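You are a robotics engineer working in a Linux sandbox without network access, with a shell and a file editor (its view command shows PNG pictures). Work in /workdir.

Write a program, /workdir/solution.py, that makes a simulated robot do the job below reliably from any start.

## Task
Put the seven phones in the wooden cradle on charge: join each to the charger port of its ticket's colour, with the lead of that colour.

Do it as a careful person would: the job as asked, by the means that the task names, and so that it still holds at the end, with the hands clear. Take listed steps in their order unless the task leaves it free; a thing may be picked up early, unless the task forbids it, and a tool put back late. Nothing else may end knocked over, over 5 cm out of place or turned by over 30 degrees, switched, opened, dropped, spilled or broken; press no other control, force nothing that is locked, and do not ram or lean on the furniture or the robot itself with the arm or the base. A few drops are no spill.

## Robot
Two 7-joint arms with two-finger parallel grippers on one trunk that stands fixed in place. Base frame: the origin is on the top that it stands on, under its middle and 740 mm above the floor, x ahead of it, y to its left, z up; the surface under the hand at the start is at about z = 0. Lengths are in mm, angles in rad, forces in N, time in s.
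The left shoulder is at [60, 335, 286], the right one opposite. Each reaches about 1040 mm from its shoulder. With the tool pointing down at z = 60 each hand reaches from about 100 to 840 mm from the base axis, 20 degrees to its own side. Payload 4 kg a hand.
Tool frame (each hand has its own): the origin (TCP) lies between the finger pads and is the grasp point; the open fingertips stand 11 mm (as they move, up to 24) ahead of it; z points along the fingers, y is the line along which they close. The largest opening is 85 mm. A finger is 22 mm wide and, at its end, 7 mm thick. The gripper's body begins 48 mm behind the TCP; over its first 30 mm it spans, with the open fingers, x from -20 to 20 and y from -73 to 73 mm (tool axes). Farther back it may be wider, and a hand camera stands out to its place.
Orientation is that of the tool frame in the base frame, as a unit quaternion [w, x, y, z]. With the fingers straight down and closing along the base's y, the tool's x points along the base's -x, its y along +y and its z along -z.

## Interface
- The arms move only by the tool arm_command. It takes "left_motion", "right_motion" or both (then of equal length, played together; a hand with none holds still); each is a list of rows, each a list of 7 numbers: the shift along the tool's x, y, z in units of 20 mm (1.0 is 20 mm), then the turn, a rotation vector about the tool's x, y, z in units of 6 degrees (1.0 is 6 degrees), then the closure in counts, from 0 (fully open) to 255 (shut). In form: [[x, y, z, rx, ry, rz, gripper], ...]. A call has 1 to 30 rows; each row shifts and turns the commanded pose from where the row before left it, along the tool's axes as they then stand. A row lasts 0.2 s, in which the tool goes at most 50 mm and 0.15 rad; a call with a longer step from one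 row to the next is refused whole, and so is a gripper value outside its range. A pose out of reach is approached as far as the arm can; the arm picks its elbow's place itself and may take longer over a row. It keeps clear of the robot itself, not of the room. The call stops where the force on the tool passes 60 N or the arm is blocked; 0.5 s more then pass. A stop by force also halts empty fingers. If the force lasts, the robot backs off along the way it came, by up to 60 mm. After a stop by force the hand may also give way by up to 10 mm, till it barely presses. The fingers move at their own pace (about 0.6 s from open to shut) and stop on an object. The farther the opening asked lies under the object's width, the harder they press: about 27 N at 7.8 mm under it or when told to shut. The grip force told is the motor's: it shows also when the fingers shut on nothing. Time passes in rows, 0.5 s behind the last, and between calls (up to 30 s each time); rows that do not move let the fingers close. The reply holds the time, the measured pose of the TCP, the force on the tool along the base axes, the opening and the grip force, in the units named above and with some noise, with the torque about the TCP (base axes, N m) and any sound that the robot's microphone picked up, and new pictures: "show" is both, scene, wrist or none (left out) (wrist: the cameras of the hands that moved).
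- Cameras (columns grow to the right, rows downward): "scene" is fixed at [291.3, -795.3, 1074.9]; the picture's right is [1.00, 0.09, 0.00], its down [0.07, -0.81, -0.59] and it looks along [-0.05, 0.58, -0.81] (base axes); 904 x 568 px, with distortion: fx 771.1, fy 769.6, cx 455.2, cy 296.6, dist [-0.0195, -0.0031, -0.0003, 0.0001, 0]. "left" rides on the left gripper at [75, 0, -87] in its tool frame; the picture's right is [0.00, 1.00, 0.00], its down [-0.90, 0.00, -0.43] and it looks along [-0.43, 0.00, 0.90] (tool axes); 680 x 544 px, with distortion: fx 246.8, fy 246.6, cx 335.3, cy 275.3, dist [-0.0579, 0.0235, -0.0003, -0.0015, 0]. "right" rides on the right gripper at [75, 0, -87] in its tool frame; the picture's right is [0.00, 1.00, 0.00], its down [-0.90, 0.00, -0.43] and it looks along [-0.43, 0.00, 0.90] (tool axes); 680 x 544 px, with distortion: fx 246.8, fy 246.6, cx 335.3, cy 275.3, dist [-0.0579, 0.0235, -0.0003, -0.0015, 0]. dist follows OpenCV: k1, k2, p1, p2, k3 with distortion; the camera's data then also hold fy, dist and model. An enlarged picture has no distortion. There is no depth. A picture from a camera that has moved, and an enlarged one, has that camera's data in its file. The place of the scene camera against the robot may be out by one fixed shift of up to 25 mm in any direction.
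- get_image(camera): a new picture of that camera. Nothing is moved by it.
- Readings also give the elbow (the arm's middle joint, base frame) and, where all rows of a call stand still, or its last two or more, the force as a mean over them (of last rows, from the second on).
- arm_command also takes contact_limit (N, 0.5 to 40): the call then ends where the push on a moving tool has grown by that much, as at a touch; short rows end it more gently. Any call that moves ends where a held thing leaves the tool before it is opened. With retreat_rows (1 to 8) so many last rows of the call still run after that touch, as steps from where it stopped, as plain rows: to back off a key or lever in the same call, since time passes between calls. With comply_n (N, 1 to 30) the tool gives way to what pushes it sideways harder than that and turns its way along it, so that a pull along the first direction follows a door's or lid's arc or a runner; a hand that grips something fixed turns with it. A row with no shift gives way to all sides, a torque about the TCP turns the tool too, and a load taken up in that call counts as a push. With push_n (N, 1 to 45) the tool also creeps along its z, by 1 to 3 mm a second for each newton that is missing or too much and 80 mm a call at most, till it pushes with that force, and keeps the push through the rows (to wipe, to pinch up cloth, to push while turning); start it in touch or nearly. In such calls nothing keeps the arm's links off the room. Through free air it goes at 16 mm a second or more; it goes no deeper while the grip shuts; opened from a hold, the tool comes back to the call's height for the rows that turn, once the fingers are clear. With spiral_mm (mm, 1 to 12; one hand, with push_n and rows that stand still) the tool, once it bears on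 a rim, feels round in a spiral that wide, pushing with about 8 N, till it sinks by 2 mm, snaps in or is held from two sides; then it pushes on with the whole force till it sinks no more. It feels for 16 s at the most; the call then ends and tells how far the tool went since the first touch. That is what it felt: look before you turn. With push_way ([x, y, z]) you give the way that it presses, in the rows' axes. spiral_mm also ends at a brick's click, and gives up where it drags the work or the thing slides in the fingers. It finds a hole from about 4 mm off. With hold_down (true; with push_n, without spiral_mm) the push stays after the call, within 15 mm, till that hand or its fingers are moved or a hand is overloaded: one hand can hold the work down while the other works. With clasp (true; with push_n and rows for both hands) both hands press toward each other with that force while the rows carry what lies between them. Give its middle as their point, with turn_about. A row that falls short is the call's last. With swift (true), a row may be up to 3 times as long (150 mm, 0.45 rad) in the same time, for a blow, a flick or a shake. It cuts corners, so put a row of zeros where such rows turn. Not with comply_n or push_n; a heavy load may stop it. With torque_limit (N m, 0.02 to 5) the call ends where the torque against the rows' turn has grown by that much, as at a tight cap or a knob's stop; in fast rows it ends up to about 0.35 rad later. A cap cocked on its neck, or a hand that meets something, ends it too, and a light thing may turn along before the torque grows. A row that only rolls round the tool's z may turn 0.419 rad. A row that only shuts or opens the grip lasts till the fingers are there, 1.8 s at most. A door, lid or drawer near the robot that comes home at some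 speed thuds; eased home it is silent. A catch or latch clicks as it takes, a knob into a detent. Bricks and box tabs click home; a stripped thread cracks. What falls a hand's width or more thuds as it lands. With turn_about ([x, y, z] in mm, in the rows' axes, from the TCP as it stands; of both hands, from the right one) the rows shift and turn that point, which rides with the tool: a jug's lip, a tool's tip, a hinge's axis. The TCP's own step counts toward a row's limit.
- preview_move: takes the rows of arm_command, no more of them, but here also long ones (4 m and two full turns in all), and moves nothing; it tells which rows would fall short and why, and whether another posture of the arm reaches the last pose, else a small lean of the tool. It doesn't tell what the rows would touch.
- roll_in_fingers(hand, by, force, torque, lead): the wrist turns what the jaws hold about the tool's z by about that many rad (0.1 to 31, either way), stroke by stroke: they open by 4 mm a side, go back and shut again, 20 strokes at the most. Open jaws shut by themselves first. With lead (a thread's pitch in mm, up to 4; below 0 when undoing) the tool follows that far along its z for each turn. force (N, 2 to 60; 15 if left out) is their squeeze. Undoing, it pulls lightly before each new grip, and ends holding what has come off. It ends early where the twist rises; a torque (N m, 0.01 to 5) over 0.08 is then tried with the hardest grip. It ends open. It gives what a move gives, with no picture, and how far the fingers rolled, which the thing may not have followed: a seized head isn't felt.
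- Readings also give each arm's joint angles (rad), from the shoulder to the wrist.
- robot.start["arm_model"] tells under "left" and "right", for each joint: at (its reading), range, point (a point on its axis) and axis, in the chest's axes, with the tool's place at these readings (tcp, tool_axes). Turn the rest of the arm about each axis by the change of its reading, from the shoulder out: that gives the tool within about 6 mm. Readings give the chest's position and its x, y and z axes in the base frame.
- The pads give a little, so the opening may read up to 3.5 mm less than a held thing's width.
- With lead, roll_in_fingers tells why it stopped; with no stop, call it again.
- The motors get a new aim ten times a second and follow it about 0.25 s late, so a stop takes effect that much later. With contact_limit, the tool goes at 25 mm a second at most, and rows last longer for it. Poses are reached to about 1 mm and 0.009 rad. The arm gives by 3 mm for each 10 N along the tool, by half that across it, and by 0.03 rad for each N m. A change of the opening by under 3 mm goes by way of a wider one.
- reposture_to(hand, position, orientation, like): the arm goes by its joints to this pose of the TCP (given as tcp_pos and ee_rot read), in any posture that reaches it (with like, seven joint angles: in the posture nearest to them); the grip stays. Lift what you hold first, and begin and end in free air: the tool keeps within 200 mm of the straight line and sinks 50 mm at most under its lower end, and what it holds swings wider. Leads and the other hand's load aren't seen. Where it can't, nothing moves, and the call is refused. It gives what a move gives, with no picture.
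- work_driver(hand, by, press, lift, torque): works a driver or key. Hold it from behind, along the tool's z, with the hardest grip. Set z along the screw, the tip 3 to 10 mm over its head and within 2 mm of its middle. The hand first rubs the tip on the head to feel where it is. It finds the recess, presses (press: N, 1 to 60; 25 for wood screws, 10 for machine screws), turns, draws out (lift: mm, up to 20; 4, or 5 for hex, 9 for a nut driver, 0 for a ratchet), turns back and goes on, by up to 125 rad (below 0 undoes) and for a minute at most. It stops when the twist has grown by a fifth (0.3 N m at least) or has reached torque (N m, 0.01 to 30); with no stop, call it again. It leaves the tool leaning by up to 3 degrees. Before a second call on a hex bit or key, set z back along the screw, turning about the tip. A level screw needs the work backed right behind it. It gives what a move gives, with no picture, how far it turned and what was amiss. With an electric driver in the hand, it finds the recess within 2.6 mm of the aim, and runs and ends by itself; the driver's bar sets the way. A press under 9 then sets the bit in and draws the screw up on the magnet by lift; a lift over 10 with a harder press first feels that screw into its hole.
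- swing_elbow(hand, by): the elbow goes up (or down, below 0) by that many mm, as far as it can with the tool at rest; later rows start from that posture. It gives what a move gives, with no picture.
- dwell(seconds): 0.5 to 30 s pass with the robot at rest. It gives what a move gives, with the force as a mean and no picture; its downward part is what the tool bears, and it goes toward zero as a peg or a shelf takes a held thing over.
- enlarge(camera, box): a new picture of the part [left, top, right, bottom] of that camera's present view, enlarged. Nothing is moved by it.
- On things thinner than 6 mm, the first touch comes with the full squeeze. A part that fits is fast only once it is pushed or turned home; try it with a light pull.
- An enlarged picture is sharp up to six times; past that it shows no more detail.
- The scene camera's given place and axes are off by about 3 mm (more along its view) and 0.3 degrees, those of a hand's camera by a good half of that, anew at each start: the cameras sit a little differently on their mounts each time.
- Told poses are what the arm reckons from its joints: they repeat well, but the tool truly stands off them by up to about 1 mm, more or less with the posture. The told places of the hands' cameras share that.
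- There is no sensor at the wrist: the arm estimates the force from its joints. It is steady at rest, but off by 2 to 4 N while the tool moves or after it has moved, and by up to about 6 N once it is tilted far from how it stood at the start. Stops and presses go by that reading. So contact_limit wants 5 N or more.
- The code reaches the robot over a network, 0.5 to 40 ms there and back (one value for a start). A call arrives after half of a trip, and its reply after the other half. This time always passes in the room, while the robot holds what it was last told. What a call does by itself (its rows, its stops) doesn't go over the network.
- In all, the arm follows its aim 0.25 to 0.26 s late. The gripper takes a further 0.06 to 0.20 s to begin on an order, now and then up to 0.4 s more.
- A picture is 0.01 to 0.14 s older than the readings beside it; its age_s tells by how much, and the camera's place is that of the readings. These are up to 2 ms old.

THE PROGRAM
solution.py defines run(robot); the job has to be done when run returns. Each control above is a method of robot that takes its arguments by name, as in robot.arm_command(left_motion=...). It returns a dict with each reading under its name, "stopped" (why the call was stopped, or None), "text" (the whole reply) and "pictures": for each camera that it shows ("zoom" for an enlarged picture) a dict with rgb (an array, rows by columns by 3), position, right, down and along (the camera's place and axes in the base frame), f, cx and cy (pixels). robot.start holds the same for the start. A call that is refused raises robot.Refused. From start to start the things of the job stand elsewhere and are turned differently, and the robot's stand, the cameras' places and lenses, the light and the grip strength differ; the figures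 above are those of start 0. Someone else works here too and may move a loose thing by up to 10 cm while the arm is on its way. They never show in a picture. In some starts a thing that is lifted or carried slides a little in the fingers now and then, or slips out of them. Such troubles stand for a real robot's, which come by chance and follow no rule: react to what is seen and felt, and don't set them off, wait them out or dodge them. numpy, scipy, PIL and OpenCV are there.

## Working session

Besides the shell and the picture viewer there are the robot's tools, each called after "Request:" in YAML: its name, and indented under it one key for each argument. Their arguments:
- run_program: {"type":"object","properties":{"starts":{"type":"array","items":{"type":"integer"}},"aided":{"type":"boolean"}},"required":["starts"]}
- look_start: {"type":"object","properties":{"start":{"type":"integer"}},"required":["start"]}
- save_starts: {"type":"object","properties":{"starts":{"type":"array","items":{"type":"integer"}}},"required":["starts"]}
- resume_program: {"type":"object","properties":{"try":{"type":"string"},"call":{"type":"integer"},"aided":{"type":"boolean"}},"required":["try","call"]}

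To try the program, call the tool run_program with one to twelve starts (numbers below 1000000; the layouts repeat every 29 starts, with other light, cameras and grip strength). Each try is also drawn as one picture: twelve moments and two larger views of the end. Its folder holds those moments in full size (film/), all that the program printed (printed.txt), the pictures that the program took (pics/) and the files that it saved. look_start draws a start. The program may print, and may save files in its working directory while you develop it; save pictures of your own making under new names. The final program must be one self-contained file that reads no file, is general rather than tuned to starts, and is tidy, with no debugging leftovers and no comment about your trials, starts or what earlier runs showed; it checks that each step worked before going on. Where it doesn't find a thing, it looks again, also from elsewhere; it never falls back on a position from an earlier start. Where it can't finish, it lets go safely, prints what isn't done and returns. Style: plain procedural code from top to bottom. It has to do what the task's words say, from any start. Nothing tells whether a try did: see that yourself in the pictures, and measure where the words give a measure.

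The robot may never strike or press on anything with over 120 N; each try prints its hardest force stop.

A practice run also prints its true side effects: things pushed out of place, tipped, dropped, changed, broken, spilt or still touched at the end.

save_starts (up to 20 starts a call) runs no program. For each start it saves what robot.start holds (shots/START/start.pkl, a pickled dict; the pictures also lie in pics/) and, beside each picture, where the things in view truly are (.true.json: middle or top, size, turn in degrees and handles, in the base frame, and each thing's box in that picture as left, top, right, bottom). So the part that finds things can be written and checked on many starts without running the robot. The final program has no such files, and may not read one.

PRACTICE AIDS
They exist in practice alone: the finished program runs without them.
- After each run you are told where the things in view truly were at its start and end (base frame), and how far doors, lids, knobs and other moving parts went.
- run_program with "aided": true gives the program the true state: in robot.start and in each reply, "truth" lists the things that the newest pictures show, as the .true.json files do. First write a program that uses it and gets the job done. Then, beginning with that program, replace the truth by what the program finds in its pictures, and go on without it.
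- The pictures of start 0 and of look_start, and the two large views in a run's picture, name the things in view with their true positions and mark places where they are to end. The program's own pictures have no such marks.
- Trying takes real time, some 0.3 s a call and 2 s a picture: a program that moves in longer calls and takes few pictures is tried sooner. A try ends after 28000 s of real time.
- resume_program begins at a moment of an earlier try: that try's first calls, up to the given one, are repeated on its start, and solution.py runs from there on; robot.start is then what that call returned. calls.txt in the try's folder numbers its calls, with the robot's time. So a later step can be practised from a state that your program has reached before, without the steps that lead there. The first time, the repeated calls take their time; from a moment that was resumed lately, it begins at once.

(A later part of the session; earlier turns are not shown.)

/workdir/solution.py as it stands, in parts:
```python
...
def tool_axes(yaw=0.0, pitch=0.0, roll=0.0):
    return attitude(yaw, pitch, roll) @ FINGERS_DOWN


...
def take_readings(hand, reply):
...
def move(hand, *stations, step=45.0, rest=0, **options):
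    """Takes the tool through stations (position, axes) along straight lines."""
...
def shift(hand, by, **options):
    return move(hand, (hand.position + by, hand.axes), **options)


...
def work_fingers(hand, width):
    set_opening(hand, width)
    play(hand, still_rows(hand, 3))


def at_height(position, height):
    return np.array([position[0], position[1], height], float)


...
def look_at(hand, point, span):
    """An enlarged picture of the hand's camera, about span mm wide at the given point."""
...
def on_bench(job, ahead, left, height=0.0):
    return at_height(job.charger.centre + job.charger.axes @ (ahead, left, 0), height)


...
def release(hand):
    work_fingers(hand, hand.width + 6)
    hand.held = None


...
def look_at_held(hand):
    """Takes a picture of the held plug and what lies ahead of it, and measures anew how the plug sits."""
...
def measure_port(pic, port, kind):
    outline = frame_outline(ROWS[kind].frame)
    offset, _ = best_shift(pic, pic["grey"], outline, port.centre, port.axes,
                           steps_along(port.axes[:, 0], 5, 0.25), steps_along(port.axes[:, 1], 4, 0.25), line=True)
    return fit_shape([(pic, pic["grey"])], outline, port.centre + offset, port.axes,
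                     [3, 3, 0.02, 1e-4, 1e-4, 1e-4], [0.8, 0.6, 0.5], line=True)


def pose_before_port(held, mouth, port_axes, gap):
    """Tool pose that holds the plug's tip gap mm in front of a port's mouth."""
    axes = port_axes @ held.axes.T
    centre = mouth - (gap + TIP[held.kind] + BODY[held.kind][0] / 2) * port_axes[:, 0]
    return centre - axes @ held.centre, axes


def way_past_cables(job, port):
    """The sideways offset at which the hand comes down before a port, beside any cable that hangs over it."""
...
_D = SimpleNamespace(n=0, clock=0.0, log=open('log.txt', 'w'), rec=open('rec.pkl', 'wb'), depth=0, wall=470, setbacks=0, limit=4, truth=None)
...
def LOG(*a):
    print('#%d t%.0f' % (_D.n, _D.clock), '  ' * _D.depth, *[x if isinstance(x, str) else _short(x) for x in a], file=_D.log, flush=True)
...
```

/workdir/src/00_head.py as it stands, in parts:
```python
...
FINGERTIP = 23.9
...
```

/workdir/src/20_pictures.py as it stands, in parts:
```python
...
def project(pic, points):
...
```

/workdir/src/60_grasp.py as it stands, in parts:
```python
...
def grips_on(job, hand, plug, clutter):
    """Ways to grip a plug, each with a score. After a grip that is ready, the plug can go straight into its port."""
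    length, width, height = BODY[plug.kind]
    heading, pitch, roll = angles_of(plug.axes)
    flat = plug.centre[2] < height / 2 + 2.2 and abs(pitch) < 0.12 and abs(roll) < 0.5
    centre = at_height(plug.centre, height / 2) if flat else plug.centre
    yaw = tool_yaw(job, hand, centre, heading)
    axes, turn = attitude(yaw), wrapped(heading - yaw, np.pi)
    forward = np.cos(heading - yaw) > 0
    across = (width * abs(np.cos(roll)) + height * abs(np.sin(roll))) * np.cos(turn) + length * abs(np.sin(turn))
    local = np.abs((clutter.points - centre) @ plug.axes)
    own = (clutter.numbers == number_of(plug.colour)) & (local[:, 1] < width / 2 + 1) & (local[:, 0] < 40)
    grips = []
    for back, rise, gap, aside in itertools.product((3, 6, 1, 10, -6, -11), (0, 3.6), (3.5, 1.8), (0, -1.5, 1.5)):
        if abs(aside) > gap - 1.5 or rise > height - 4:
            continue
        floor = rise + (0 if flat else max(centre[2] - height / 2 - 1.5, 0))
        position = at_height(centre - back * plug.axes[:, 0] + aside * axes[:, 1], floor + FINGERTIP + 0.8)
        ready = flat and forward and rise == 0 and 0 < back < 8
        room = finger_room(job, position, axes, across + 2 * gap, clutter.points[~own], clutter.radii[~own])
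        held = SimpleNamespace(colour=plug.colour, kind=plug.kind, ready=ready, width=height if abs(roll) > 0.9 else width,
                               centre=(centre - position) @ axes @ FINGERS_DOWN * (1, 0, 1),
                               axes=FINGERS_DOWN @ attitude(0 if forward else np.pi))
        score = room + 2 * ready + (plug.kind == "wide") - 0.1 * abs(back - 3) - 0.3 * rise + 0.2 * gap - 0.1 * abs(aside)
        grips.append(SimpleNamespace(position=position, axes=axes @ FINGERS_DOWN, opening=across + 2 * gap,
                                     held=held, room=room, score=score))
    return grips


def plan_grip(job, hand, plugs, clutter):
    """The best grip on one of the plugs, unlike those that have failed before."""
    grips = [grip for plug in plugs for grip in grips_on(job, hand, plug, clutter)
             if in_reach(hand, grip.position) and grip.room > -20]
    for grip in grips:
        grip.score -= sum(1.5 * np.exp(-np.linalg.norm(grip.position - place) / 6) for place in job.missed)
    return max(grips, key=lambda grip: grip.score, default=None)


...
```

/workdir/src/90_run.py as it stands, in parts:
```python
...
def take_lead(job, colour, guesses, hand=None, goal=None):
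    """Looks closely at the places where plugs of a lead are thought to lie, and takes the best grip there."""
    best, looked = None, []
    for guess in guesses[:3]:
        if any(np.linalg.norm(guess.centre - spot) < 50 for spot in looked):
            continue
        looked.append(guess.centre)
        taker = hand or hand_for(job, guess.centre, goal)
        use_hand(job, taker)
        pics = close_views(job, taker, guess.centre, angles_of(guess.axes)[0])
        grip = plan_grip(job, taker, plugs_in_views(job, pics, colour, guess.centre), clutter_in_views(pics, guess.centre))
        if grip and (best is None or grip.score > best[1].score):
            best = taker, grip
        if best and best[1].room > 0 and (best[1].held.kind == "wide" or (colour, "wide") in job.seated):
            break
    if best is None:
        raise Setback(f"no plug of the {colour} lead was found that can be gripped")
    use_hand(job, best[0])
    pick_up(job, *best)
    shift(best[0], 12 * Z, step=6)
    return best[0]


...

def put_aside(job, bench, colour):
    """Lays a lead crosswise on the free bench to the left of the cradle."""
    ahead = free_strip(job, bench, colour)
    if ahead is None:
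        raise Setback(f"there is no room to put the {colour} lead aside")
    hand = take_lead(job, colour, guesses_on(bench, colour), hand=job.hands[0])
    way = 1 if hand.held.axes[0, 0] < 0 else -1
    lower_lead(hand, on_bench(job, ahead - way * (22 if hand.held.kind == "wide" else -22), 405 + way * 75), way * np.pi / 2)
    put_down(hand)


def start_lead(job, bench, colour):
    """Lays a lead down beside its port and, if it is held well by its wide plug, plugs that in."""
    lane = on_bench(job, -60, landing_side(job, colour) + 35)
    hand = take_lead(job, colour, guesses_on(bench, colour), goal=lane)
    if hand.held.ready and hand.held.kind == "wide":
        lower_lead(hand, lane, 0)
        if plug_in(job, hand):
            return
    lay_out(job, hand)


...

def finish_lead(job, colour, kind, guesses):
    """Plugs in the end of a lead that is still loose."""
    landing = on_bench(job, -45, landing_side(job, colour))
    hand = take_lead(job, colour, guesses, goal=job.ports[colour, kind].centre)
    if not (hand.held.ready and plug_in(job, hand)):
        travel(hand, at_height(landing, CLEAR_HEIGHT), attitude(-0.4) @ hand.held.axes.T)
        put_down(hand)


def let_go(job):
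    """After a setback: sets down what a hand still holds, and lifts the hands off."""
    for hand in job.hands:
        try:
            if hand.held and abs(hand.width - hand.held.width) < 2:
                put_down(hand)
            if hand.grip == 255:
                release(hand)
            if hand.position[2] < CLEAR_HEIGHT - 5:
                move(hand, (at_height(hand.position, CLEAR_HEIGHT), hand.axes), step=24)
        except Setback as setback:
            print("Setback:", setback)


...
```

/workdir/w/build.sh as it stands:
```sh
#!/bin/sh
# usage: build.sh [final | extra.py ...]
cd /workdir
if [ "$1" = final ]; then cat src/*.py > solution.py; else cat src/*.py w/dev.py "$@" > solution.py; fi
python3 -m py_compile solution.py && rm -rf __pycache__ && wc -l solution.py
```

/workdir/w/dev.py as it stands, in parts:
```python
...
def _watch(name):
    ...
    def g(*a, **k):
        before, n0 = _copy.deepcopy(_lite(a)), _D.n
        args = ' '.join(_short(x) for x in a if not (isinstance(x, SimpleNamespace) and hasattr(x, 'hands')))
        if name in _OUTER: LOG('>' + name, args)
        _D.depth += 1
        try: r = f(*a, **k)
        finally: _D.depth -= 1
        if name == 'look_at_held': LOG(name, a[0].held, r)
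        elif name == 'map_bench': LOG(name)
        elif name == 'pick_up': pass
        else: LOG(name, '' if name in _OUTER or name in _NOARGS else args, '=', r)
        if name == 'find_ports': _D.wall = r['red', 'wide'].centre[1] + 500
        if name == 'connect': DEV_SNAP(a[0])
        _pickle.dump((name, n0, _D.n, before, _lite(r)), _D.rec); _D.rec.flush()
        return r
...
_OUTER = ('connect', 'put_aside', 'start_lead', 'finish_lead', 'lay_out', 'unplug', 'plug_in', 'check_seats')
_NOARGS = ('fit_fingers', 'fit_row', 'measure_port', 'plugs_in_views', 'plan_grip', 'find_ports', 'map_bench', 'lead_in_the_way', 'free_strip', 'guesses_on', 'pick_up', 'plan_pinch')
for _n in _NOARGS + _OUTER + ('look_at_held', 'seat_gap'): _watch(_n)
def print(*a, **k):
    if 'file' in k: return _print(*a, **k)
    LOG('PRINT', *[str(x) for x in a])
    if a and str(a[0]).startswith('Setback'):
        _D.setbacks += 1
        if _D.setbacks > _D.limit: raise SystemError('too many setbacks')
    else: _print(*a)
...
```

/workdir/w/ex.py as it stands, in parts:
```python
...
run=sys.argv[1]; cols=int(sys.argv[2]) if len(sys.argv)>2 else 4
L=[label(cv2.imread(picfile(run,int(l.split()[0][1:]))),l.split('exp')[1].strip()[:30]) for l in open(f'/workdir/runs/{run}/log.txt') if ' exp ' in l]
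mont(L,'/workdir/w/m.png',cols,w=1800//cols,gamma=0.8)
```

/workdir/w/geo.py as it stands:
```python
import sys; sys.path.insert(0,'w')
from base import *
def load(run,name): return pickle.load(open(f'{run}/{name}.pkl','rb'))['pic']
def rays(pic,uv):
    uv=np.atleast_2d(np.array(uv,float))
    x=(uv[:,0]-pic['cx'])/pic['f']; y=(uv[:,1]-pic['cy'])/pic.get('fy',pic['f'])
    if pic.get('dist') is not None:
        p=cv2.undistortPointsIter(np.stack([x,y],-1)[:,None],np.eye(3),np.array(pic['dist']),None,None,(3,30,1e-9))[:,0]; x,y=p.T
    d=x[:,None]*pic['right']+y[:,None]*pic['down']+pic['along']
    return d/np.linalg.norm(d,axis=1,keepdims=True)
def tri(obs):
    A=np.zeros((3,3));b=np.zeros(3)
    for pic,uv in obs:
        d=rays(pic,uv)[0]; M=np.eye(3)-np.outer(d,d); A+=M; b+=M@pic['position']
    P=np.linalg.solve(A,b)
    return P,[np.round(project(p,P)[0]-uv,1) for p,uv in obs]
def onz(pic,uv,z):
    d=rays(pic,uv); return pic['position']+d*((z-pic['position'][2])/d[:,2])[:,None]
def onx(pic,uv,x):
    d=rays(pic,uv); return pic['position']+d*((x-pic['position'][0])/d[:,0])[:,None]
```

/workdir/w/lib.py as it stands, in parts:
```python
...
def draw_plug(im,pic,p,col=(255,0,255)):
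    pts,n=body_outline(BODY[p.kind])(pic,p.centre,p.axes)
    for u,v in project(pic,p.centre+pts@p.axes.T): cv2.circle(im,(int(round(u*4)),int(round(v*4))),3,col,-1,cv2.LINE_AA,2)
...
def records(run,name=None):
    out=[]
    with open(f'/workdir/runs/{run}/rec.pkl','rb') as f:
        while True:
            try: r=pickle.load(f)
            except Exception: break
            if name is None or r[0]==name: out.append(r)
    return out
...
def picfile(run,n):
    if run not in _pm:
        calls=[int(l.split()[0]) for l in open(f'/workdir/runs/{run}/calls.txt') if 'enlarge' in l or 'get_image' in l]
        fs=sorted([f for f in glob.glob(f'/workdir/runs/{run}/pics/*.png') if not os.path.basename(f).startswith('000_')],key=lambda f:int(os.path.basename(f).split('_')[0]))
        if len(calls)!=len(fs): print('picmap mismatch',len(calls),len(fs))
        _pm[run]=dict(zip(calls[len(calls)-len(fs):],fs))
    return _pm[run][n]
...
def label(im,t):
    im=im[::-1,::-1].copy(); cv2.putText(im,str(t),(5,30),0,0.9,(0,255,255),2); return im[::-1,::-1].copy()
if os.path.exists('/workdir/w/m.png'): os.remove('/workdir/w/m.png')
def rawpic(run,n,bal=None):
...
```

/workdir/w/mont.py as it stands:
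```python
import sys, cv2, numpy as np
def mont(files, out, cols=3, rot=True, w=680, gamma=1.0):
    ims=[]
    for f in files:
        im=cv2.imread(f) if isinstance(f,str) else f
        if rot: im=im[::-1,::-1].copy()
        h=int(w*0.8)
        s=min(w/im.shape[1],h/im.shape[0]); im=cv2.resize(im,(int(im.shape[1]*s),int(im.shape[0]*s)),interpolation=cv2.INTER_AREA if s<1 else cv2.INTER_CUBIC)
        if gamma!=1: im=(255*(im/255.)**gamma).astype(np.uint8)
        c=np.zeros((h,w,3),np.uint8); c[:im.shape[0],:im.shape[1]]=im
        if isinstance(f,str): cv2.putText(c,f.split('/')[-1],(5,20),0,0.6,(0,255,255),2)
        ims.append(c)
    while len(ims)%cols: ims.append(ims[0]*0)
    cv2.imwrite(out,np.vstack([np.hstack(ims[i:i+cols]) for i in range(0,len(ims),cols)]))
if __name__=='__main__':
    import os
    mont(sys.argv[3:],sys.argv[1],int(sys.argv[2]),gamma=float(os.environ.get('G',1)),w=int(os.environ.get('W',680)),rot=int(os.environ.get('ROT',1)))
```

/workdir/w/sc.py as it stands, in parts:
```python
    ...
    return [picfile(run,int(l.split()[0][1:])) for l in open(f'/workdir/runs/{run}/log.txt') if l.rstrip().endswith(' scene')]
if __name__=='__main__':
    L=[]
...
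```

Request:
run_program:
  starts: [3,4,13,5,0,7]

```text
start 3: the program ran to its end; ended at 602 s after 395 calls; force stops 0; side effects: charge lead white is still touched; picture: runs/016_start3/film.png
truly, at the start (base frame, mm): blue charging lead middle [217.0, 124.0, 2.0]; blue wide plug middle [315.0, 125.0, 4.0], turned -101.0 degrees; blue narrow plug middle [306.0, 86.0, 4.0], turned -101.0 degrees; yellow charging lead middle [255.0, 251.0, 2.0]; yellow wide plug middle [348.0, 281.0, 4.0], turned -84.0 degrees; yellow narrow plug middle [351.0, 241.0, 4.0], turned -84.0 degrees; red charging lead middle [234.0, 190.0, 2.0]; red wide plug middle [331.0, 201.0, 4.0], turned -95.0 degrees; red narrow plug middle [326.0, 161.0, 4.0], turned -95.0 degrees; white charging lead middle [255.0, -62.0, 2.0]; white wide plug middle [346.0, -27.0, 4.0], turned -81.0 degrees; white narrow plug middle [351.0, -67.0, 4.0], turned -81.0 degrees; green charging lead middle [250.0, -120.0, 2.0]; green wide plug middle [347.0, -102.0, 4.0], turned -90.0 degrees; green narrow plug middle [343.0, -142.0, 4.0], turned -92.0 degrees; purple charging lead middle [250.0, 30.0, 2.0]
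truly, at the end (base frame, mm): blue charging lead middle [345.0, 208.0, 51.0]; blue wide plug middle [389.0, 130.0, 26.0], turned -90.0 degrees; blue narrow plug middle [458.0, 258.0, 73.0], turned -90.0 degrees; yellow charging lead middle [351.0, 153.0, 29.0]; yellow wide plug middle [389.0, 180.0, 26.0], turned -90.0 degrees; yellow narrow plug middle [458.0, 182.0, 73.0], turned -90.0 degrees; red charging lead middle [233.0, -32.0, 2.0]; red wide plug middle [323.0, -25.0, 4.0], turned -104.0 degrees; red narrow plug middle [330.0, -43.0, 4.0], turned -82.0 degrees; white charging lead middle [343.0, 31.0, 27.0]; white wide plug middle [389.0, 80.0, 26.0], turned -90.0 degrees; white narrow plug middle [457.0, 29.0, 72.0], turned -89.0 degrees; green charging lead middle [250.0, -120.0, 2.0]; green wide plug middle [347.0, -102.0, 4.0], turned -90.0 degrees; green narrow plug middle [343.0, -142.0, 4.0], turned -92.0 degrees; purple charging lead middle [443.0, 412.0, 2.0]
too many setbacks

start 4: the program ran to its end; ended at 785 s after 510 calls; force stops 1, the hardest at 78 N; side effects: none; picture: runs/016_start4/film.png
truly, at the start (base frame, mm): blue charging lead middle [226.0, 36.0, 2.0]; blue wide plug middle [316.0, 73.0, 4.0], turned -79.0 degrees; blue narrow plug middle [323.0, 33.0, 4.0], turned -79.0 degrees; yellow charging lead middle [251.0, 237.0, 3.0]; yellow wide plug middle [342.0, 273.0, 4.0], turned -80.0 degrees; yellow narrow plug middle [346.0, 233.0, 4.0], turned -79.0 degrees; red charging lead middle [206.0, 192.0, 3.0]; red wide plug middle [299.0, 168.0, 5.0], turned -117.0 degrees; red narrow plug middle [282.0, 131.0, 4.0], turned -116.0 degrees; white charging lead middle [219.0, -79.0, 2.0];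 white wide plug middle [317.0, -74.0, 4.0], turned -98.0 degrees; white narrow plug middle [310.0, -113.0, 4.0], turned -98.0 degrees; green charging lead middle [151.0, -197.0, 2.0]; green wide plug middle [239.0, -155.0, 4.0], turned -77.0 degrees; green narrow plug middle [247.0, -195.0, 4.0], turned -77.0 degrees; purple charging lead middle [200.0, -20.0, 2.0]
truly, at the end (base frame, mm): blue charging lead middle [295.0, 158.0, 50.0]; blue wide plug middle [339.0, 80.0, 26.0], turned -90.0 degrees; blue narrow plug middle [408.0, 208.0, 73.0], turned -90.0 degrees; yellow charging lead middle [301.0, 103.0, 29.0]; yellow wide plug middle [338.0, 130.0, 26.0], turned -90.0 degrees; yellow narrow plug middle [408.0, 132.0, 73.0], turned -90.0 degrees; red charging lead middle [291.0, 34.0, 56.0]; red wide plug middle [337.0, -20.0, 26.0], turned -90.0 degrees; red narrow plug middle [408.0, 56.0, 73.0], turned -90.0 degrees; white charging lead middle [328.0, -19.0, 39.0]; white wide plug middle [338.0, 30.0, 26.0], turned -90.0 degrees; white narrow plug middle [423.0, -54.0, 18.0], turned 25.0 degrees; green charging lead middle [247.0, -185.0, 14.0]; green wide plug middle [276.0, -279.0, 9.0], turned -176.0 degrees; green narrow plug middle [223.0, -279.0, 5.0], turned 179.0 degrees; purple charging lead middle [292.0, -141.0, 31.0]
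too many setbacks

start 13: the program ran to its end; ended at 396 s after 254 calls; force stops 0; side effects: none; picture: runs/016_start13/film.png
truly, at the start (base frame, mm): blue charging lead middle [200.0, 156.0, 2.0]; blue wide plug middle [295.0, 176.0, 4.0], turned -90.0 degrees; blue narrow plug middle [294.0, 136.0, 4.0], turned -90.0 degrees; yellow charging lead middle [241.0, 400.0, 2.0]; yellow wide plug middle [330.0, 359.0, 4.0], turned -127.0 degrees; yellow narrow plug middle [305.0, 327.0, 4.0], turned -127.0 degrees; red charging lead middle [206.0, 254.0, 2.0]; red wide plug middle [303.0, 261.0, 4.0], turned -97.0 degrees; red narrow plug middle [297.0, 222.0, 4.0], turned -97.0 degrees; white charging lead middle [224.0, 7.0, 2.0]; white wide plug middle [321.0, 20.0, 4.0], turned -94.0 degrees; white narrow plug middle [316.0, -20.0, 4.0], turned -94.0 degrees; green charging lead middle [202.0, -82.0, 2.0]; green wide plug middle [296.0, -53.0, 4.0], turned -85.0 degrees; green narrow plug middle [298.0, -93.0, 4.0], turned -85.0 degrees; purple charging lead middle [199.0, 73.0, 2.0]
truly, at the end (base frame, mm): blue charging lead middle [479.0, 467.0, 2.0]; blue wide plug middle [467.0, 564.0, 4.0], turned -6.0 degrees; blue narrow plug middle [484.0, 559.0, 4.0], turned 12.0 degrees; yellow charging lead middle [293.0, 203.0, 49.0]; yellow wide plug middle [339.0, 230.0, 26.0], turned -90.0 degrees; yellow narrow plug middle [408.0, 232.0, 73.0], turned -90.0 degrees; red charging lead middle [574.0, 464.0, 2.0]; red wide plug middle [564.0, 564.0, 4.0], turned -5.0 degrees; red narrow plug middle [599.0, 553.0, 4.0], turned 0.0 degrees; white charging lead middle [224.0, 7.0, 2.0]; white wide plug middle [321.0, 20.0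, 4.0], turned -94.0 degrees; white narrow plug middle [316.0, -20.0, 4.0], turned -94.0 degrees; green charging lead middle [202.0, -82.0, 2.0]; green wide plug middle [296.0, -53.0, 4.0], turned -85.0 degrees; green narrow plug middle [298.0, -93.0, 4.0], turned -85.0 degrees; purple charging lead middle [391.0, 464.0, 2.0]
too many setbacks

start 5: the program ran to its end; ended at 553 s after 365 calls; force stops 0; side effects: none; picture: runs/016_start5/film.png
truly, at the start (base frame, mm): blue charging lead middle [221.0, 10.0, 2.0]; blue wide plug middle [317.0, 27.0, 4.0], turned -91.0 degrees; blue narrow plug middle [315.0, -13.0, 4.0], turned -91.0 degrees; yellow charging lead middle [168.0, 109.0, 3.0]; yellow wide plug middle [241.0, 175.0, 4.0], turned -58.0 degrees; yellow narrow plug middle [259.0, 141.0, 4.0], turned -59.0 degrees; red charging lead middle [163.0, 54.0, 2.0]; red wide plug middle [251.0, 94.0, 4.0], turned -75.0 degrees; red narrow plug middle [260.0, 57.0, 4.0], turned -77.0 degrees; white charging lead middle [197.0, -148.0, 2.0]; white wide plug middle [292.0, -124.0, 4.0], turned -88.0 degrees; white narrow plug middle [292.0, -164.0, 4.0], turned -88.0 degrees; green charging lead middle [172.0, -235.0, 2.0]; green wide plug middle [265.0, -205.0, 4.0], turned -84.0 degrees; green narrow plug middle [268.0, -245.0, 4.0], turned -84.0 degrees; purple charging lead middle [193.0, -76.0, 2.0]
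truly, at the end (base frame, mm): blue charging lead middle [295.0, 108.0, 50.0]; blue wide plug middle [339.0, 30.0, 26.0], turned -90.0 degrees; blue narrow plug middle [408.0, 158.0, 73.0], turned -90.0 degrees; yellow charging lead middle [302.0, 53.0, 29.0]; yellow wide plug middle [339.0, 80.0, 26.0], turned -90.0 degrees; yellow narrow plug middle [408.0, 82.0, 73.0], turned -90.0 degrees; red charging lead middle [177.0, -116.0, 4.0]; red wide plug middle [268.0, -100.0, 10.0], turned -92.0 degrees; red narrow plug middle [269.0, -103.0, 20.0], turned -71.0 degrees; white charging lead middle [295.0, -69.0, 26.0]; white wide plug middle [338.0, -20.0, 26.0], turned -90.0 degrees; white narrow plug middle [408.0, -70.0, 72.0], turned -90.0 degrees; green charging lead middle [172.0, -235.0, 2.0]; green wide plug middle [265.0, -205.0, 4.0], turned -84.0 degrees; green narrow plug middle [268.0, -245.0, 4.0], turned -84.0 degrees; purple charging lead middle [370.0, 315.0, 3.0]
too many setbacks

start 0: the program ran to its end; ended at 327 s after 220 calls; force stops 0; side effects: none; picture: runs/016_start0/film.png
truly, at the start (base frame, mm): blue charging lead middle [214.0, 42.0, 3.0]; blue wide plug middle [305.0, 76.0, 4.0], turned -81.0 degrees; blue narrow plug middle [310.0, 37.0, 4.0], turned -81.0 degrees; yellow charging lead middle [223.0, 264.0, 2.0]; yellow wide plug middle [315.0, 231.0, 4.0], turned -122.0 degrees; yellow narrow plug middle [293.0, 198.0, 4.0], turned -122.0 degrees; red charging lead middle [276.0, 129.0, 2.0]; red wide plug middle [370.0, 156.0, 4.0], turned -86.0 degrees; red narrow plug middle [372.0, 116.0, 4.0], turned -86.0 degrees; white charging lead middle [263.0, -84.0, 2.0]; white wide plug middle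 [360.0, -77.0, 4.0], turned -98.0 degrees; white narrow plug middle [353.0, -116.0, 4.0], turned -98.0 degrees; green charging lead middle [248.0, -165.0, 2.0]; green wide plug middle [345.0, -153.0, 4.0], turned -95.0 degrees; green narrow plug middle [340.0, -193.0, 4.0], turned -95.0 degrees; purple charging lead middle [285.0, 39.0, 2.0]
truly, at the end (base frame, mm): blue charging lead middle [561.0, 375.0, 2.0]; blue wide plug middle [589.0, 468.0, 4.0], turned -29.0 degrees; blue narrow plug middle [602.0, 456.0, 4.0], turned -11.0 degrees; yellow charging lead middle [343.0, 103.0, 49.0]; yellow wide plug middle [388.0, 130.0, 26.0], turned -90.0 degrees; yellow narrow plug middle [458.0, 132.0, 73.0], turned -90.0 degrees; red charging lead middle [645.0, 368.0, 2.0]; red wide plug middle [619.0, 465.0, 4.0], turned -3.0 degrees; red narrow plug middle [697.0, 458.0, 4.0], turned -15.0 degrees; white charging lead middle [263.0, -84.0, 2.0]; white wide plug middle [360.0, -77.0, 4.0], turned -98.0 degrees; white narrow plug middle [353.0, -116.0, 4.0], turned -98.0 degrees; green charging lead middle [248.0, -165.0, 2.0]; green wide plug middle [345.0, -153.0, 4.0], turned -95.0 degrees; green narrow plug middle [340.0, -193.0, 4.0], turned -95.0 degrees; purple charging lead middle [455.0, 357.0, 2.0]
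too many setbacks

start 7: the program ran to its end; ended at 487 s after 332 calls; force stops 0; side effects: charge lead blue is still touched; charge lead yellow is still touched; picture: runs/016_start7/film.png
truly, at the start (base frame, mm): blue charging lead middle [234.0, 1.0, 2.0]; blue wide plug middle [330.0, 23.0, 4.0], turned -89.0 degrees; blue narrow plug middle [329.0, -17.0, 4.0], turned -89.0 degrees; yellow charging lead middle [266.0, 114.0, 3.0]; yellow wide plug middle [331.0, 187.0, 4.0], turned -54.0 degrees; yellow narrow plug middle [353.0, 154.0, 4.0], turned -53.0 degrees; red charging lead middle [249.0, 89.0, 4.0]; red wide plug middle [344.0, 76.0, 5.0], turned -108.0 degrees; red narrow plug middle [338.0, 60.0, 4.0], turned -98.0 degrees; white charging lead middle [198.0, -150.0, 2.0]; white wide plug middle [295.0, -138.0, 4.0], turned -95.0 degrees; white narrow plug middle [290.0, -178.0, 4.0], turned -95.0 degrees; green charging lead middle [279.0, -211.0, 2.0]; green wide plug middle [364.0, -161.0, 4.0], turned -79.0 degrees; green narrow plug middle [371.0, -200.0, 4.0], turned -79.0 degrees; purple charging lead middle [265.0, -88.0, 2.0]
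truly, at the end (base frame, mm): blue charging lead middle [345.0, 107.0, 48.0]; blue wide plug middle [388.0, 30.0, 25.0], turned -90.0 degrees; blue narrow plug middle [458.0, 158.0, 73.0], turned -90.0 degrees; yellow charging lead middle [351.0, 54.0, 26.0]; yellow wide plug middle [388.0, 81.0, 25.0], turned -92.0 degrees; yellow narrow plug middle [458.0, 82.0, 73.0], turned -90.0 degrees; red charging lead middle [251.0, 93.0, 2.0]; red wide plug middle [345.0, 77.0, 4.0], turned -111.0 degrees; red narrow plug middle [339.0, 60.0, 4.0], turned -99.0 degrees; white charging lead middle [340.0, -70.0, 42.0]; white wide plug middle [389.0, -20.0, 26.0], turned -90.0 degrees; white narrow plug middle [458.0, -70.0, 73.0], turned -90.0 degrees; green charging lead middle [440.0, 309.0, 2.0]; green wide plug middle [415.0, 412.0, 4.0], turned -9.0 degrees; green narrow plug middle [489.0, 391.0, 4.0], turned -21.0 degrees; purple charging lead middle [529.0, 307.0, 2.0]
too many setbacks
```

```bash
cd /workdir; cat > w/lg.py <<'E'
import sys,re,glob
# usage: lg.py run [-s summary | from to]   run may be a prefix such as 016
def c(l):
    l=re.sub(r' +',' ',l); l=re.sub(r' t\d+ ',' ',l,count=1); l=l.replace('score=','s').replace('A(3, 3), ','').replace('plugs_in_views','seen').replace('look_at_held','held').replace('measure_port','port').replace('[ ','[').replace(' ]',']')
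    l=re.sub(r'(\d+\.\d)\d+(?=[ \]])',r'\1',l); l=re.sub(r'stopped in row \d+ \(\w+ hand\): ','STOP ',l); l=l.replace('position=','').replace('opening=','o').replace('width=','w').replace('ready=','r')
    return l[:230]
run=sys.argv[1]
if len(sys.argv)==2:
    for d in sorted(glob.glob(f'/workdir/runs/{run}*')):
        out=[]
        for l in open(d+'/log.txt'):
            n=l.split()[0]; m=re.search(r'>(put_aside|start_lead|finish_lead|lay_out|unplug|pinch\w*|reseat) *(\w*) *(\w*)',l)
            if m: out.append(n[1:]+':'+{'put_aside':'P','start_lead':'S','finish_lead':'F','lay_out':'LAY','unplug':'UNPLUG'}.get(m[1],m[1])+m[2][:2])
            elif 'PRINT' in l: out.append('!'+n[1:]+' '+l.split('PRINT')[1].strip().replace('Setback: ','').replace('the ','')[:70]+'!')
            elif 'plug_in  = False' in l: out.append('NOFIT')
            elif re.search('pop|thud|leant|blocked|left the|slip',l): out.append('{'+n[1:]+' '+re.search('pop|thud|leant|blocked|left the|slip',l)[0]+'}')
            elif 'END' in l: out.append(l.strip())
        print(d.split('_')[-1],' '.join(out)); print()
else:
    a,b=int(sys.argv[2]),int(sys.argv[3])
    for l in open(f'/workdir/runs/{run}/log.txt'):
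        if a<=int(l.split()[0][1:])<=b and not re.search(r' scene|>plug_in|= None$|map_bench',l.rstrip()): print(c(l.rstrip()))
E
python3 w/lg.py 016; free -m
```

```text
start0 25:Pre 48:Pbl 71:Ppu 94:Sye 116:Fye 142:Sbl !152 grip on blue lead missed! 159:Sbl !169 grip on blue lead missed! 176:Sbl !186 grip on blue lead missed! 193:Sbl !203 grip on blue lead missed! 210:Sbl !220 grip on blue lead missed! #220 t327  END real 494.15 cpu 25.81

start13 25:Pre 48:Pbl 71:Sye 94:Fye !102 no plug of yellow lead was found that can be gripped! 108:Fye !121 no plug of yellow lead was found that can be gripped! 127:Fye !140 no plug of yellow lead was found that can be gripped! 140:UNPLUGye {144 pop} 144:LAYle 157:Sye 178:Fye 202:Ppu 226:Sbl !236 grip on blue lead missed! 243:Sbl !254 grip on blue lead missed! #254 t396  END real 606.64 cpu 28.14

start3 25:Pre 48:Pbl 71:Sye 92:Fye 116:Ppu 139:Sbl 160:Fbl 184:Swh 204:Fwh 228:Sre 239:LAYle 252:Sre !263 grip on red lead missed! 271:Sre !282 grip on red lead missed! 290:Sre 301:LAYri 315:Sre 332:LAYri 346:Sre !357 grip on red lead missed! 365:Sre !376 grip on red lead missed! 384:Sre !395 grip on red lead missed! #395 t602  END real 948.78 cpu 36.78

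start4 25:Pbl 48:Pre 71:Sye 91:Fye 115:Ppu 138:Sbl 158:Fbl 182:Swh 203:Fwh 228:Sre 248:Fre {251 pop} 272:Pgr 296:Spu 306:LAYle 319:Spu 346:Fpu 371:Sor 392:For 417:Sgr {431 leant} !431 stopped in row 6 (right hand): force on tool passed its limit at 78 N ! {433 leant} {434 thud} 442:Sgr !453 grip on green lead missed! 461:Sgr !472 grip on green lead missed! 480:Sgr !491 grip on green lead missed! 499:Sgr !510 grip on green lead missed! #510 t785  END real 1236.81 cpu 46.86

start5 25:Pre 48:Pbl 71:Sye 91:Fye 115:Ppu 138:Sbl 158:Fbl 182:Swh 203:Fwh 228:Sre 238:LAYle 251:Sre 263:LAYri 277:Sre !284 no plug of red lead was found that can be gripped! 291:Sre 302:LAYri 316:Sre !323 no plug of red lead was found that can be gripped! 330:Sre !337 no plug of red lead was found that can be gripped! 344:Sre !351 no plug of red lead was found that can be gripped! 358:Sre !365 no plug of red lead was found that can be gripped! #365 t553  END real 855.48 cpu 35.14

start7 25:Pre !35 grip on red lead missed! 42:Pre !52 grip on red lead missed! 59:Pbl 82:Sye 102:Fye 126:Pre !136 grip on red lead missed! 143:Ppu 166:Sbl 186:Fbl 207:Fbl 233:Swh 254:Fwh 279:Pgr 302:Sre !313 grip on red lead missed! 321:Sre !332 grip on red lead missed! #332 t487  END real 757.52 cpu 32.17

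               total        used        free      shared  buff/cache   available
Mem:            3984         322        3600          13         288        3661
Swap:              0           0           0
```

```bash
cd /workdir; cat > w/v.py <<'E'
from lib import *
# usage: v.py cols run:call ...  shows the latest picture at or before that call, with seen plugs and the planned grip
def show(run,n):
    R=records(run); pics=[r for r in R if r[0]=='pic' and r[1]<=n]
    calls=[int(l.split()[0]) for l in open(f'/workdir/runs/{run}/calls.txt') if 'enlarge' in l or 'get_image' in l]
    k=max(c for c in calls if c<=n); im=cv2.imread(picfile(run,k))
    if not pics or pics[-1][1]!=k: return label(im[::-1,::-1].copy(),f'{run[4:]} {k}')
    p=pics[-1][4]
    for name,n0,n1,a,r in R:
        if n1==k and name=='plugs_in_views':
            for q in r: draw_plug(im,p,q)
        if n1==k and name=='plan_grip' and r is not None:
            for s in (-1,1):
                c=[r.position+r.axes@(u,s*(r.opening/2+v),FINGERTIP) for u,v in ((-11,0),(11,0),(11,7),(-11,7))]
                cv2.polylines(im,[project(p,np.array(c)).round().astype(np.int32)],True,(0,0,0),2,cv2.LINE_AA)
    return label(im,f'{run[4:]} {k}')
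if __name__=='__main__':
    cols=int(sys.argv[1]); L=[]
    for a in sys.argv[2:]:
        run,ns=a.split(':'); run=os.path.basename(glob.glob('/workdir/runs/'+run.replace('s','_start'))[0])
        L+=[show(run,int(n)) for n in ns.split(',')]
    mont(L,'/workdir/w/m.png',cols,w=min(1800//cols,680),gamma=0.85)
E
python3 w/v.py 5 016s0:148,138 016s13:100,104,232 016s3:234,258,296 016s5:234,257,283 016s7:31 016s4:226,254,272,302,416,423,448,441
```

```text
(no output)
```

View /workdir/w/m.png

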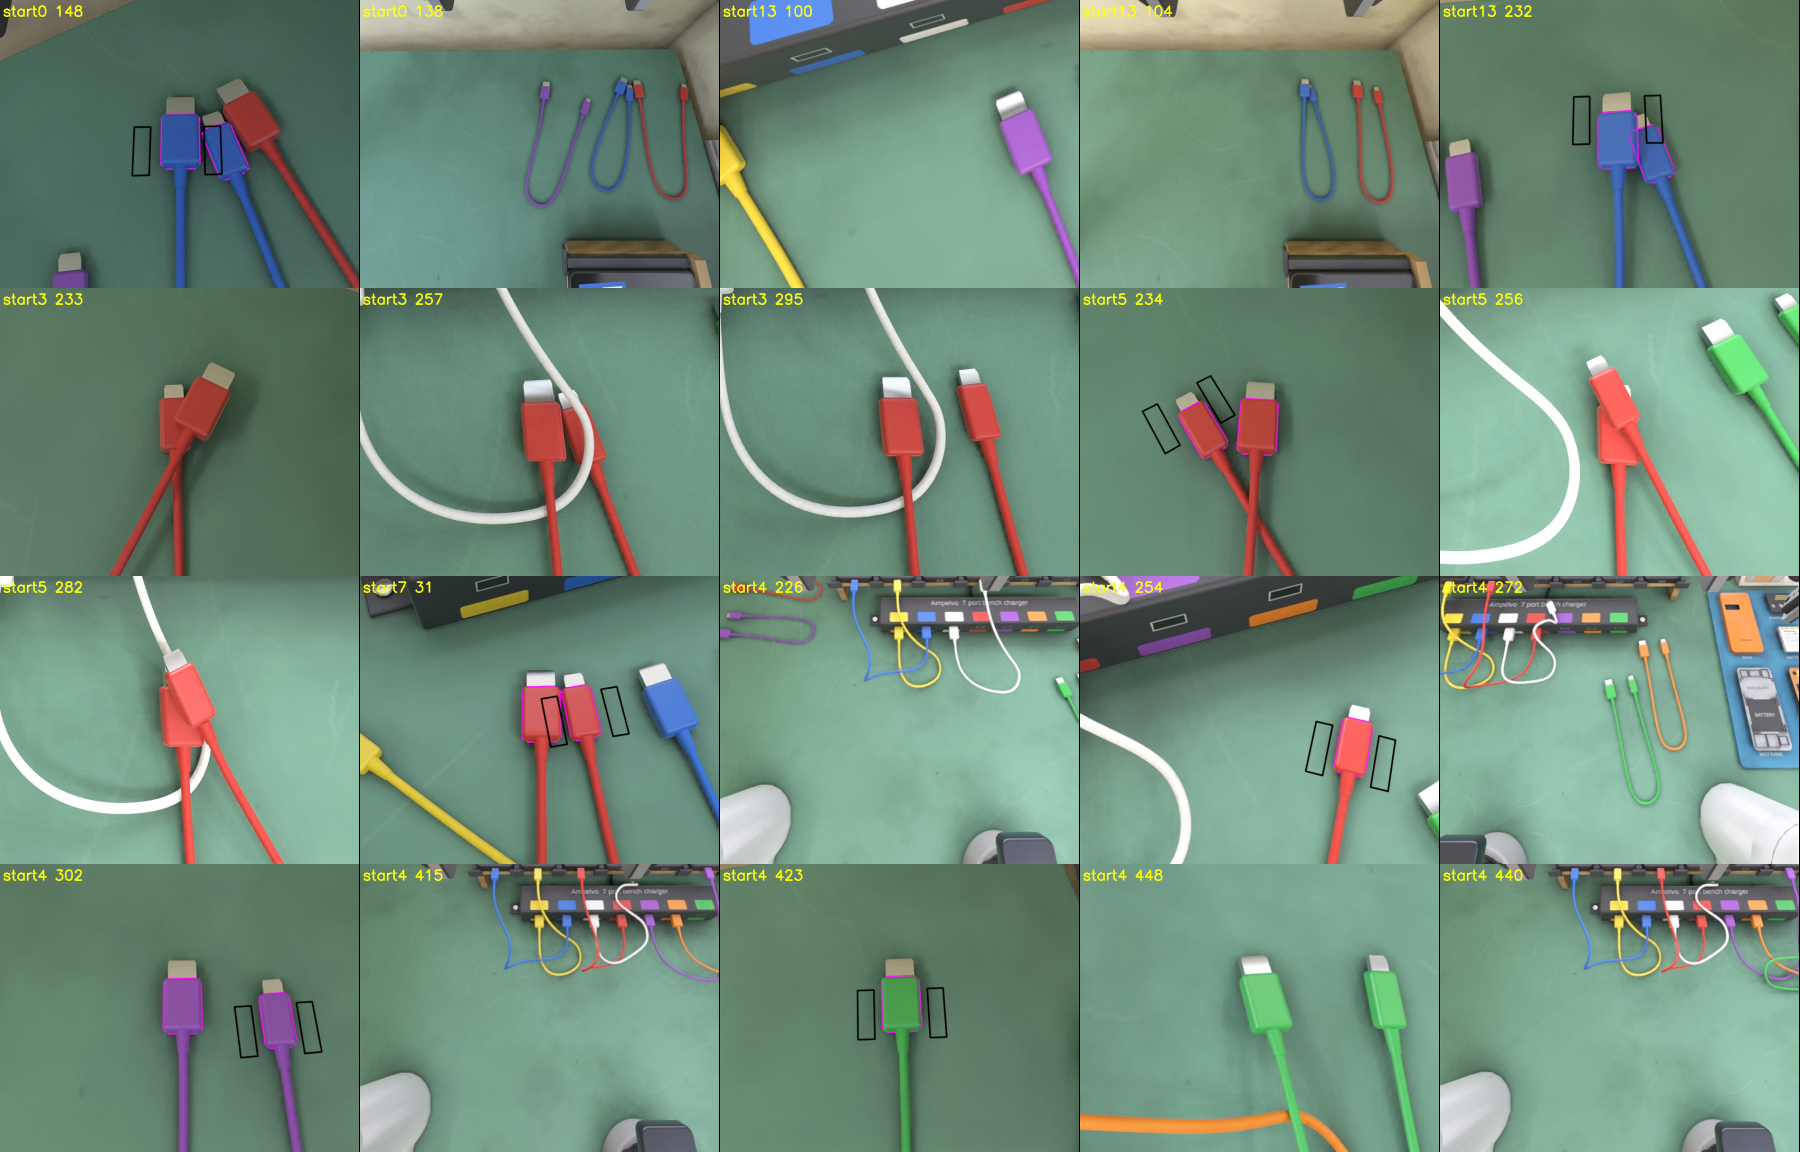

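```bash
cd /workdir; python3 w/lg.py 016_start4 236 256;  python3 w/lg.py 016_start4 300 303; python3 w/lg.py 016_start4 423 436; sed -n '245,253p;428,435p' runs/016_start4/calls.txt | cut -c1-200; python3 w/v.py 4 016s4:227,241,242,250,252,295,416,437
```

```text
#236 move left [451.9 462.4 24.1] F [-1.3 -1.5 0.3] w 23.20
#243 held <red wide rTrue w16.0 [-2.9 -0.1 20.7] ypr[0. -0. 0.] s0.53> pic243
#243 port = ([349.9 -20.2 26.], 0.75)
#245 move left [335.9 -20.2 46.1] F [-12.8 -1.2 1.6] w 16.0 heard: snap
#246 move left [335.8 -20.2 46.] F [-7.9 -2.2 -0.8] w 16.00
#248 plug_in = True
#248 >finish_lead red narrow (<[308.3 -95.0 3.] ypr[-17.2 -0. 0.]>)
#251 move left [356.3 -161.9 120.1] F [-1.8 -1.1 -2.2] w 85.1 heard: pop
#254 seen = (<red narrow [284.0 -128.8 3.2] ypr[-31.2 -1.8 -1.3] s0.80>)
#254 plan_grip = <[281.4 -127.3 24.7] ypr[31.2 -0. 0.] o19.6 held=<red narrow rTrue w12.5 [-3. -0. 21.7] ypr[0. -0. 0.]> room=2.5 s5.20>
#256 move left [282.8 -127.7 24.4] F [-1.4 -1.1 0.6] w 19.30
#302 seen = (<purple narrow [387.2 454.1 3.2] ypr[88.3 -1. -0.2] s0.78>, <purple wide [348.4 464.0 4.1] ypr[84.7 -5. -1.5] s0.76>)
#302 plan_grip = <[387.1 451.1 24.7] ypr[-88.3 -0. 0.] o19.5 held=<purple narrow rTrue w12.5 [-3. -0. 21.7] ypr[0. -0. 0.]> room=2.5 s5.20>
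#423 seen = (<green wide [564.8 462.6 4.2] ypr[80.2 -1.2 -0.3] s0.56>)
#423 plan_grip = <[564.3 459.6 24.7] ypr[-80.2 -0. 0.] o23.0 held=<green wide rTrue w16.0 [-3. 0. 20.7] ypr[0. -0. 0.]> room=2.5 s6.20>
#425 move left [564.2 459.3 25.2] F [-1.9 -1.6 -1.2] w 22.70
#431 move left [315.5 -276.9 315.1] F [0.4 0.4 0.9] w 16.0 the right wrist leant on something, up to 5 N | STOP the force on the tool passed its limit at 78 N (the readings are from after the stop) (hand on the other arm)
#431 PRINT Setback: STOP the force on the tool passed its limit at 78 N (the readings are from after the stop) (hand on the other arm); the commanded pose is now the measured one
#432 move left [315. -278. 308.2] F [-1. -0.7 10.5] w 16.00
#433 move left [315.4 -277.9 306.9] F [0.5 0. 2.1] w 16.0 the right wrist leant on something, up to 12 N | STOP the arm was blocked (hand on the other arm)
#434 move left [314.9 -278. 305.1] F [-0.7 -1.4 -1.1] w 22.1 heard: thud
245 368.7 s arm_command
246 369.4 s arm_command
247 371.2 s arm_command
248 372.5 s arm_command
249 373.8 s arm_command
250 373.8 s enlarge
251 375.3 s arm_command
252 375.3 s enlarge
253 376.6 s arm_command
428 635.9 s arm_command
429 641.4 s arm_command
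430 642.5 s arm_command
431 645.6 s arm_command
432 646.3 s arm_command
433 647.5 s arm_command
434 648.8 s arm_command
435 649.5 s arm_command
```

View /workdir/w/m.png

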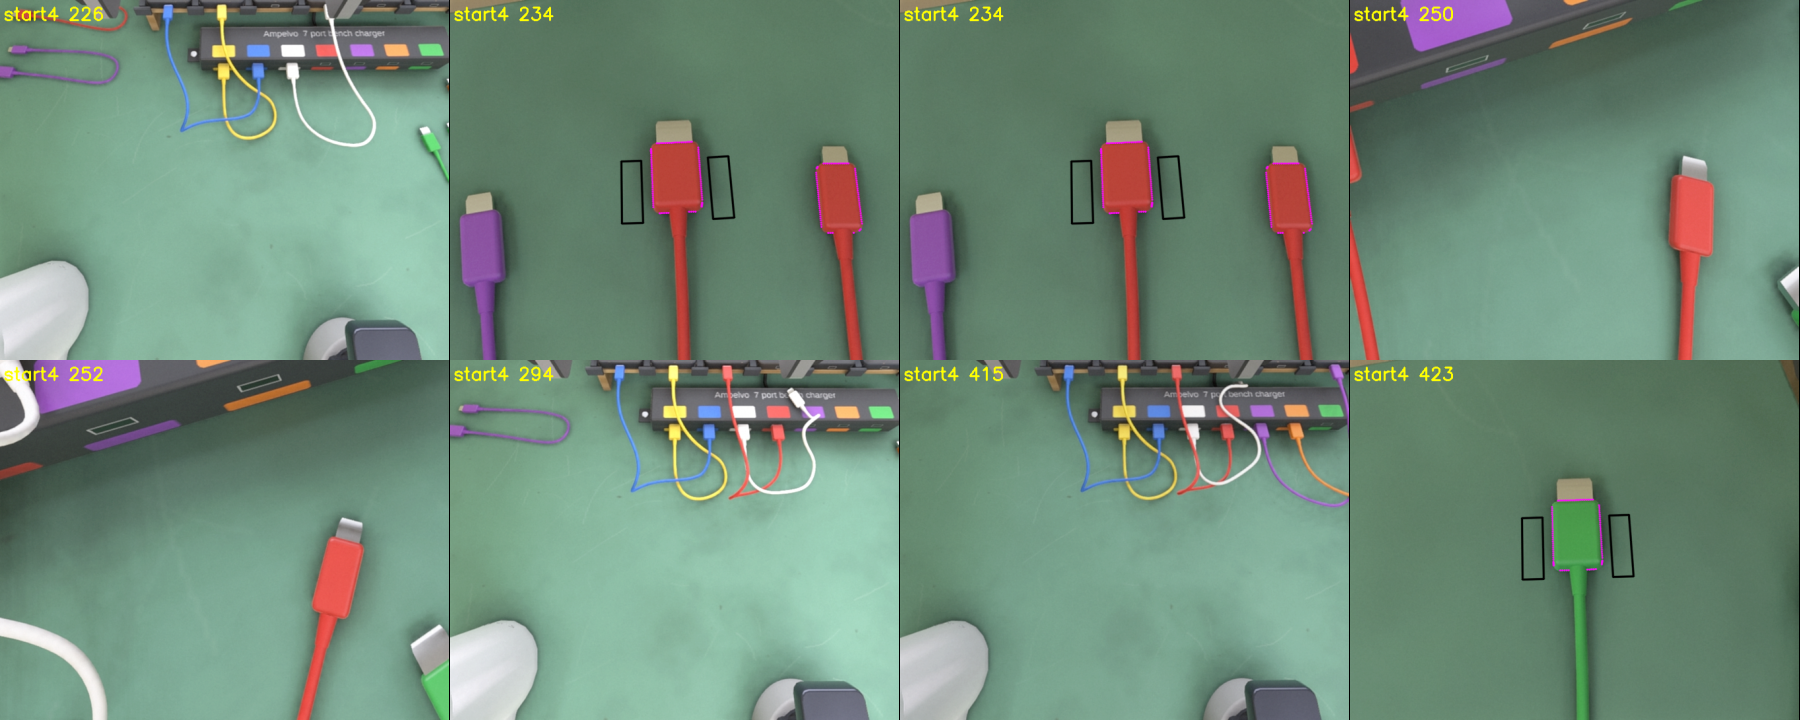

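```bash
cd /workdir; cat > w/resume.py <<'E'
# usage: resume.py RUN CALL body.py  -> builds solution.py that restores the job as it was at CALL and runs body(job)
from lib import *
import base64,subprocess
run,n,body=sys.argv[1],int(sys.argv[2]),sys.argv[3]
jobs=[r for r in records(run) if r[3] and hasattr(r[3][0],'hands') and r[1]<=n]
r=max(jobs,key=lambda r:r[1]); print('job from',r[0],r[1])
open('/workdir/w/_res.py','w').write('''
import base64 as _b64
def _run(robot):
    job = _pickle.loads(_b64.b64decode(%r))
    pics = {h.name: robot.r.get_image(camera=h.name)["pictures"][h.name] for h in job.hands}
    _D.n = %d + 2; _D.wall = job.charger.centre[1] + 500
    for h in job.hands:
        h.robot, h.lens = robot, pics[h.name]
        take_readings(h, robot.r.dwell(seconds=0.5)); _D.n += 1
    body(job)
'''%(base64.b64encode(pickle.dumps(r[3][0])).decode(),n)+open(body).read())
subprocess.run(['/workdir/w/build.sh','w/_res.py'])
E
cat > w/b1.py <<'E'
def body(job):
    L, R = job.hands
    port = job.ports['red', 'wide']; held = L.held; ahead = X
    def pic(t): 
        look_at(R, on_bench(job, -20, -20, 60), 260); LOG('exp', t)
    move(R, (on_bench(job, -190, -300, 110), tool_axes(0.9, 1.0)), rest=1)
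    position, axes = pose_before_port(held, port.centre, port.axes, 8)
    beside = position - 8 * ahead + way_past_cables(job, port)
    move(L, (at_height(L.position, 130), L.axes), (at_height(beside, 130), axes), step=24); pic('above')
    move(L, (at_height(beside, 80), axes), step=24); pic('80')
    move(L, (beside, axes), step=24); pic('down')
    move(L, (position, axes), step=24, rest=2); pic('before')
    mouth, _, share = measure_port(look_at_held(L), port, held.kind)
    move(L, pose_before_port(held, mouth + 0.3 * Z, port.axes, 6), step=10, rest=1)
    shift(L, (6 + 9 + 6.5) * ahead, step=2.5, contact_limit=16); pic('in')
    shift(L, -4 * ahead); release(L)
    move(L, (at_height(L.position, 80), L.axes), step=24); pic('up80')
    move(L, (at_height(L.position, 120), L.axes), step=24); pic('up120')
    work_fingers(L, 85); pic('open')
    shift(L, np.array([55., -40, 0])); pic('view')
E
python3 w/lg.py 016_start4 236 243; grep -n "plug_in" runs/016_start4/log.txt | head -14 | tail -3;  python3 w/resume.py 016_start4 241 w/b1.py
```

```text
#236 move left [451.9 462.4 24.1] F [-1.3 -1.5 0.3] w 23.20
#243 held <red wide rTrue w16.0 [-2.9 -0.1 20.7] ypr[0. -0. 0.] s0.53> pic243
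#243 port = ([349.9 -20.2 26.], 0.75)
111:#220 t327      plug_in  = True
123:#241 t363      >plug_in left
128:#248 t372      plug_in  = True
1202 solution.py
job from plug_in 241
```

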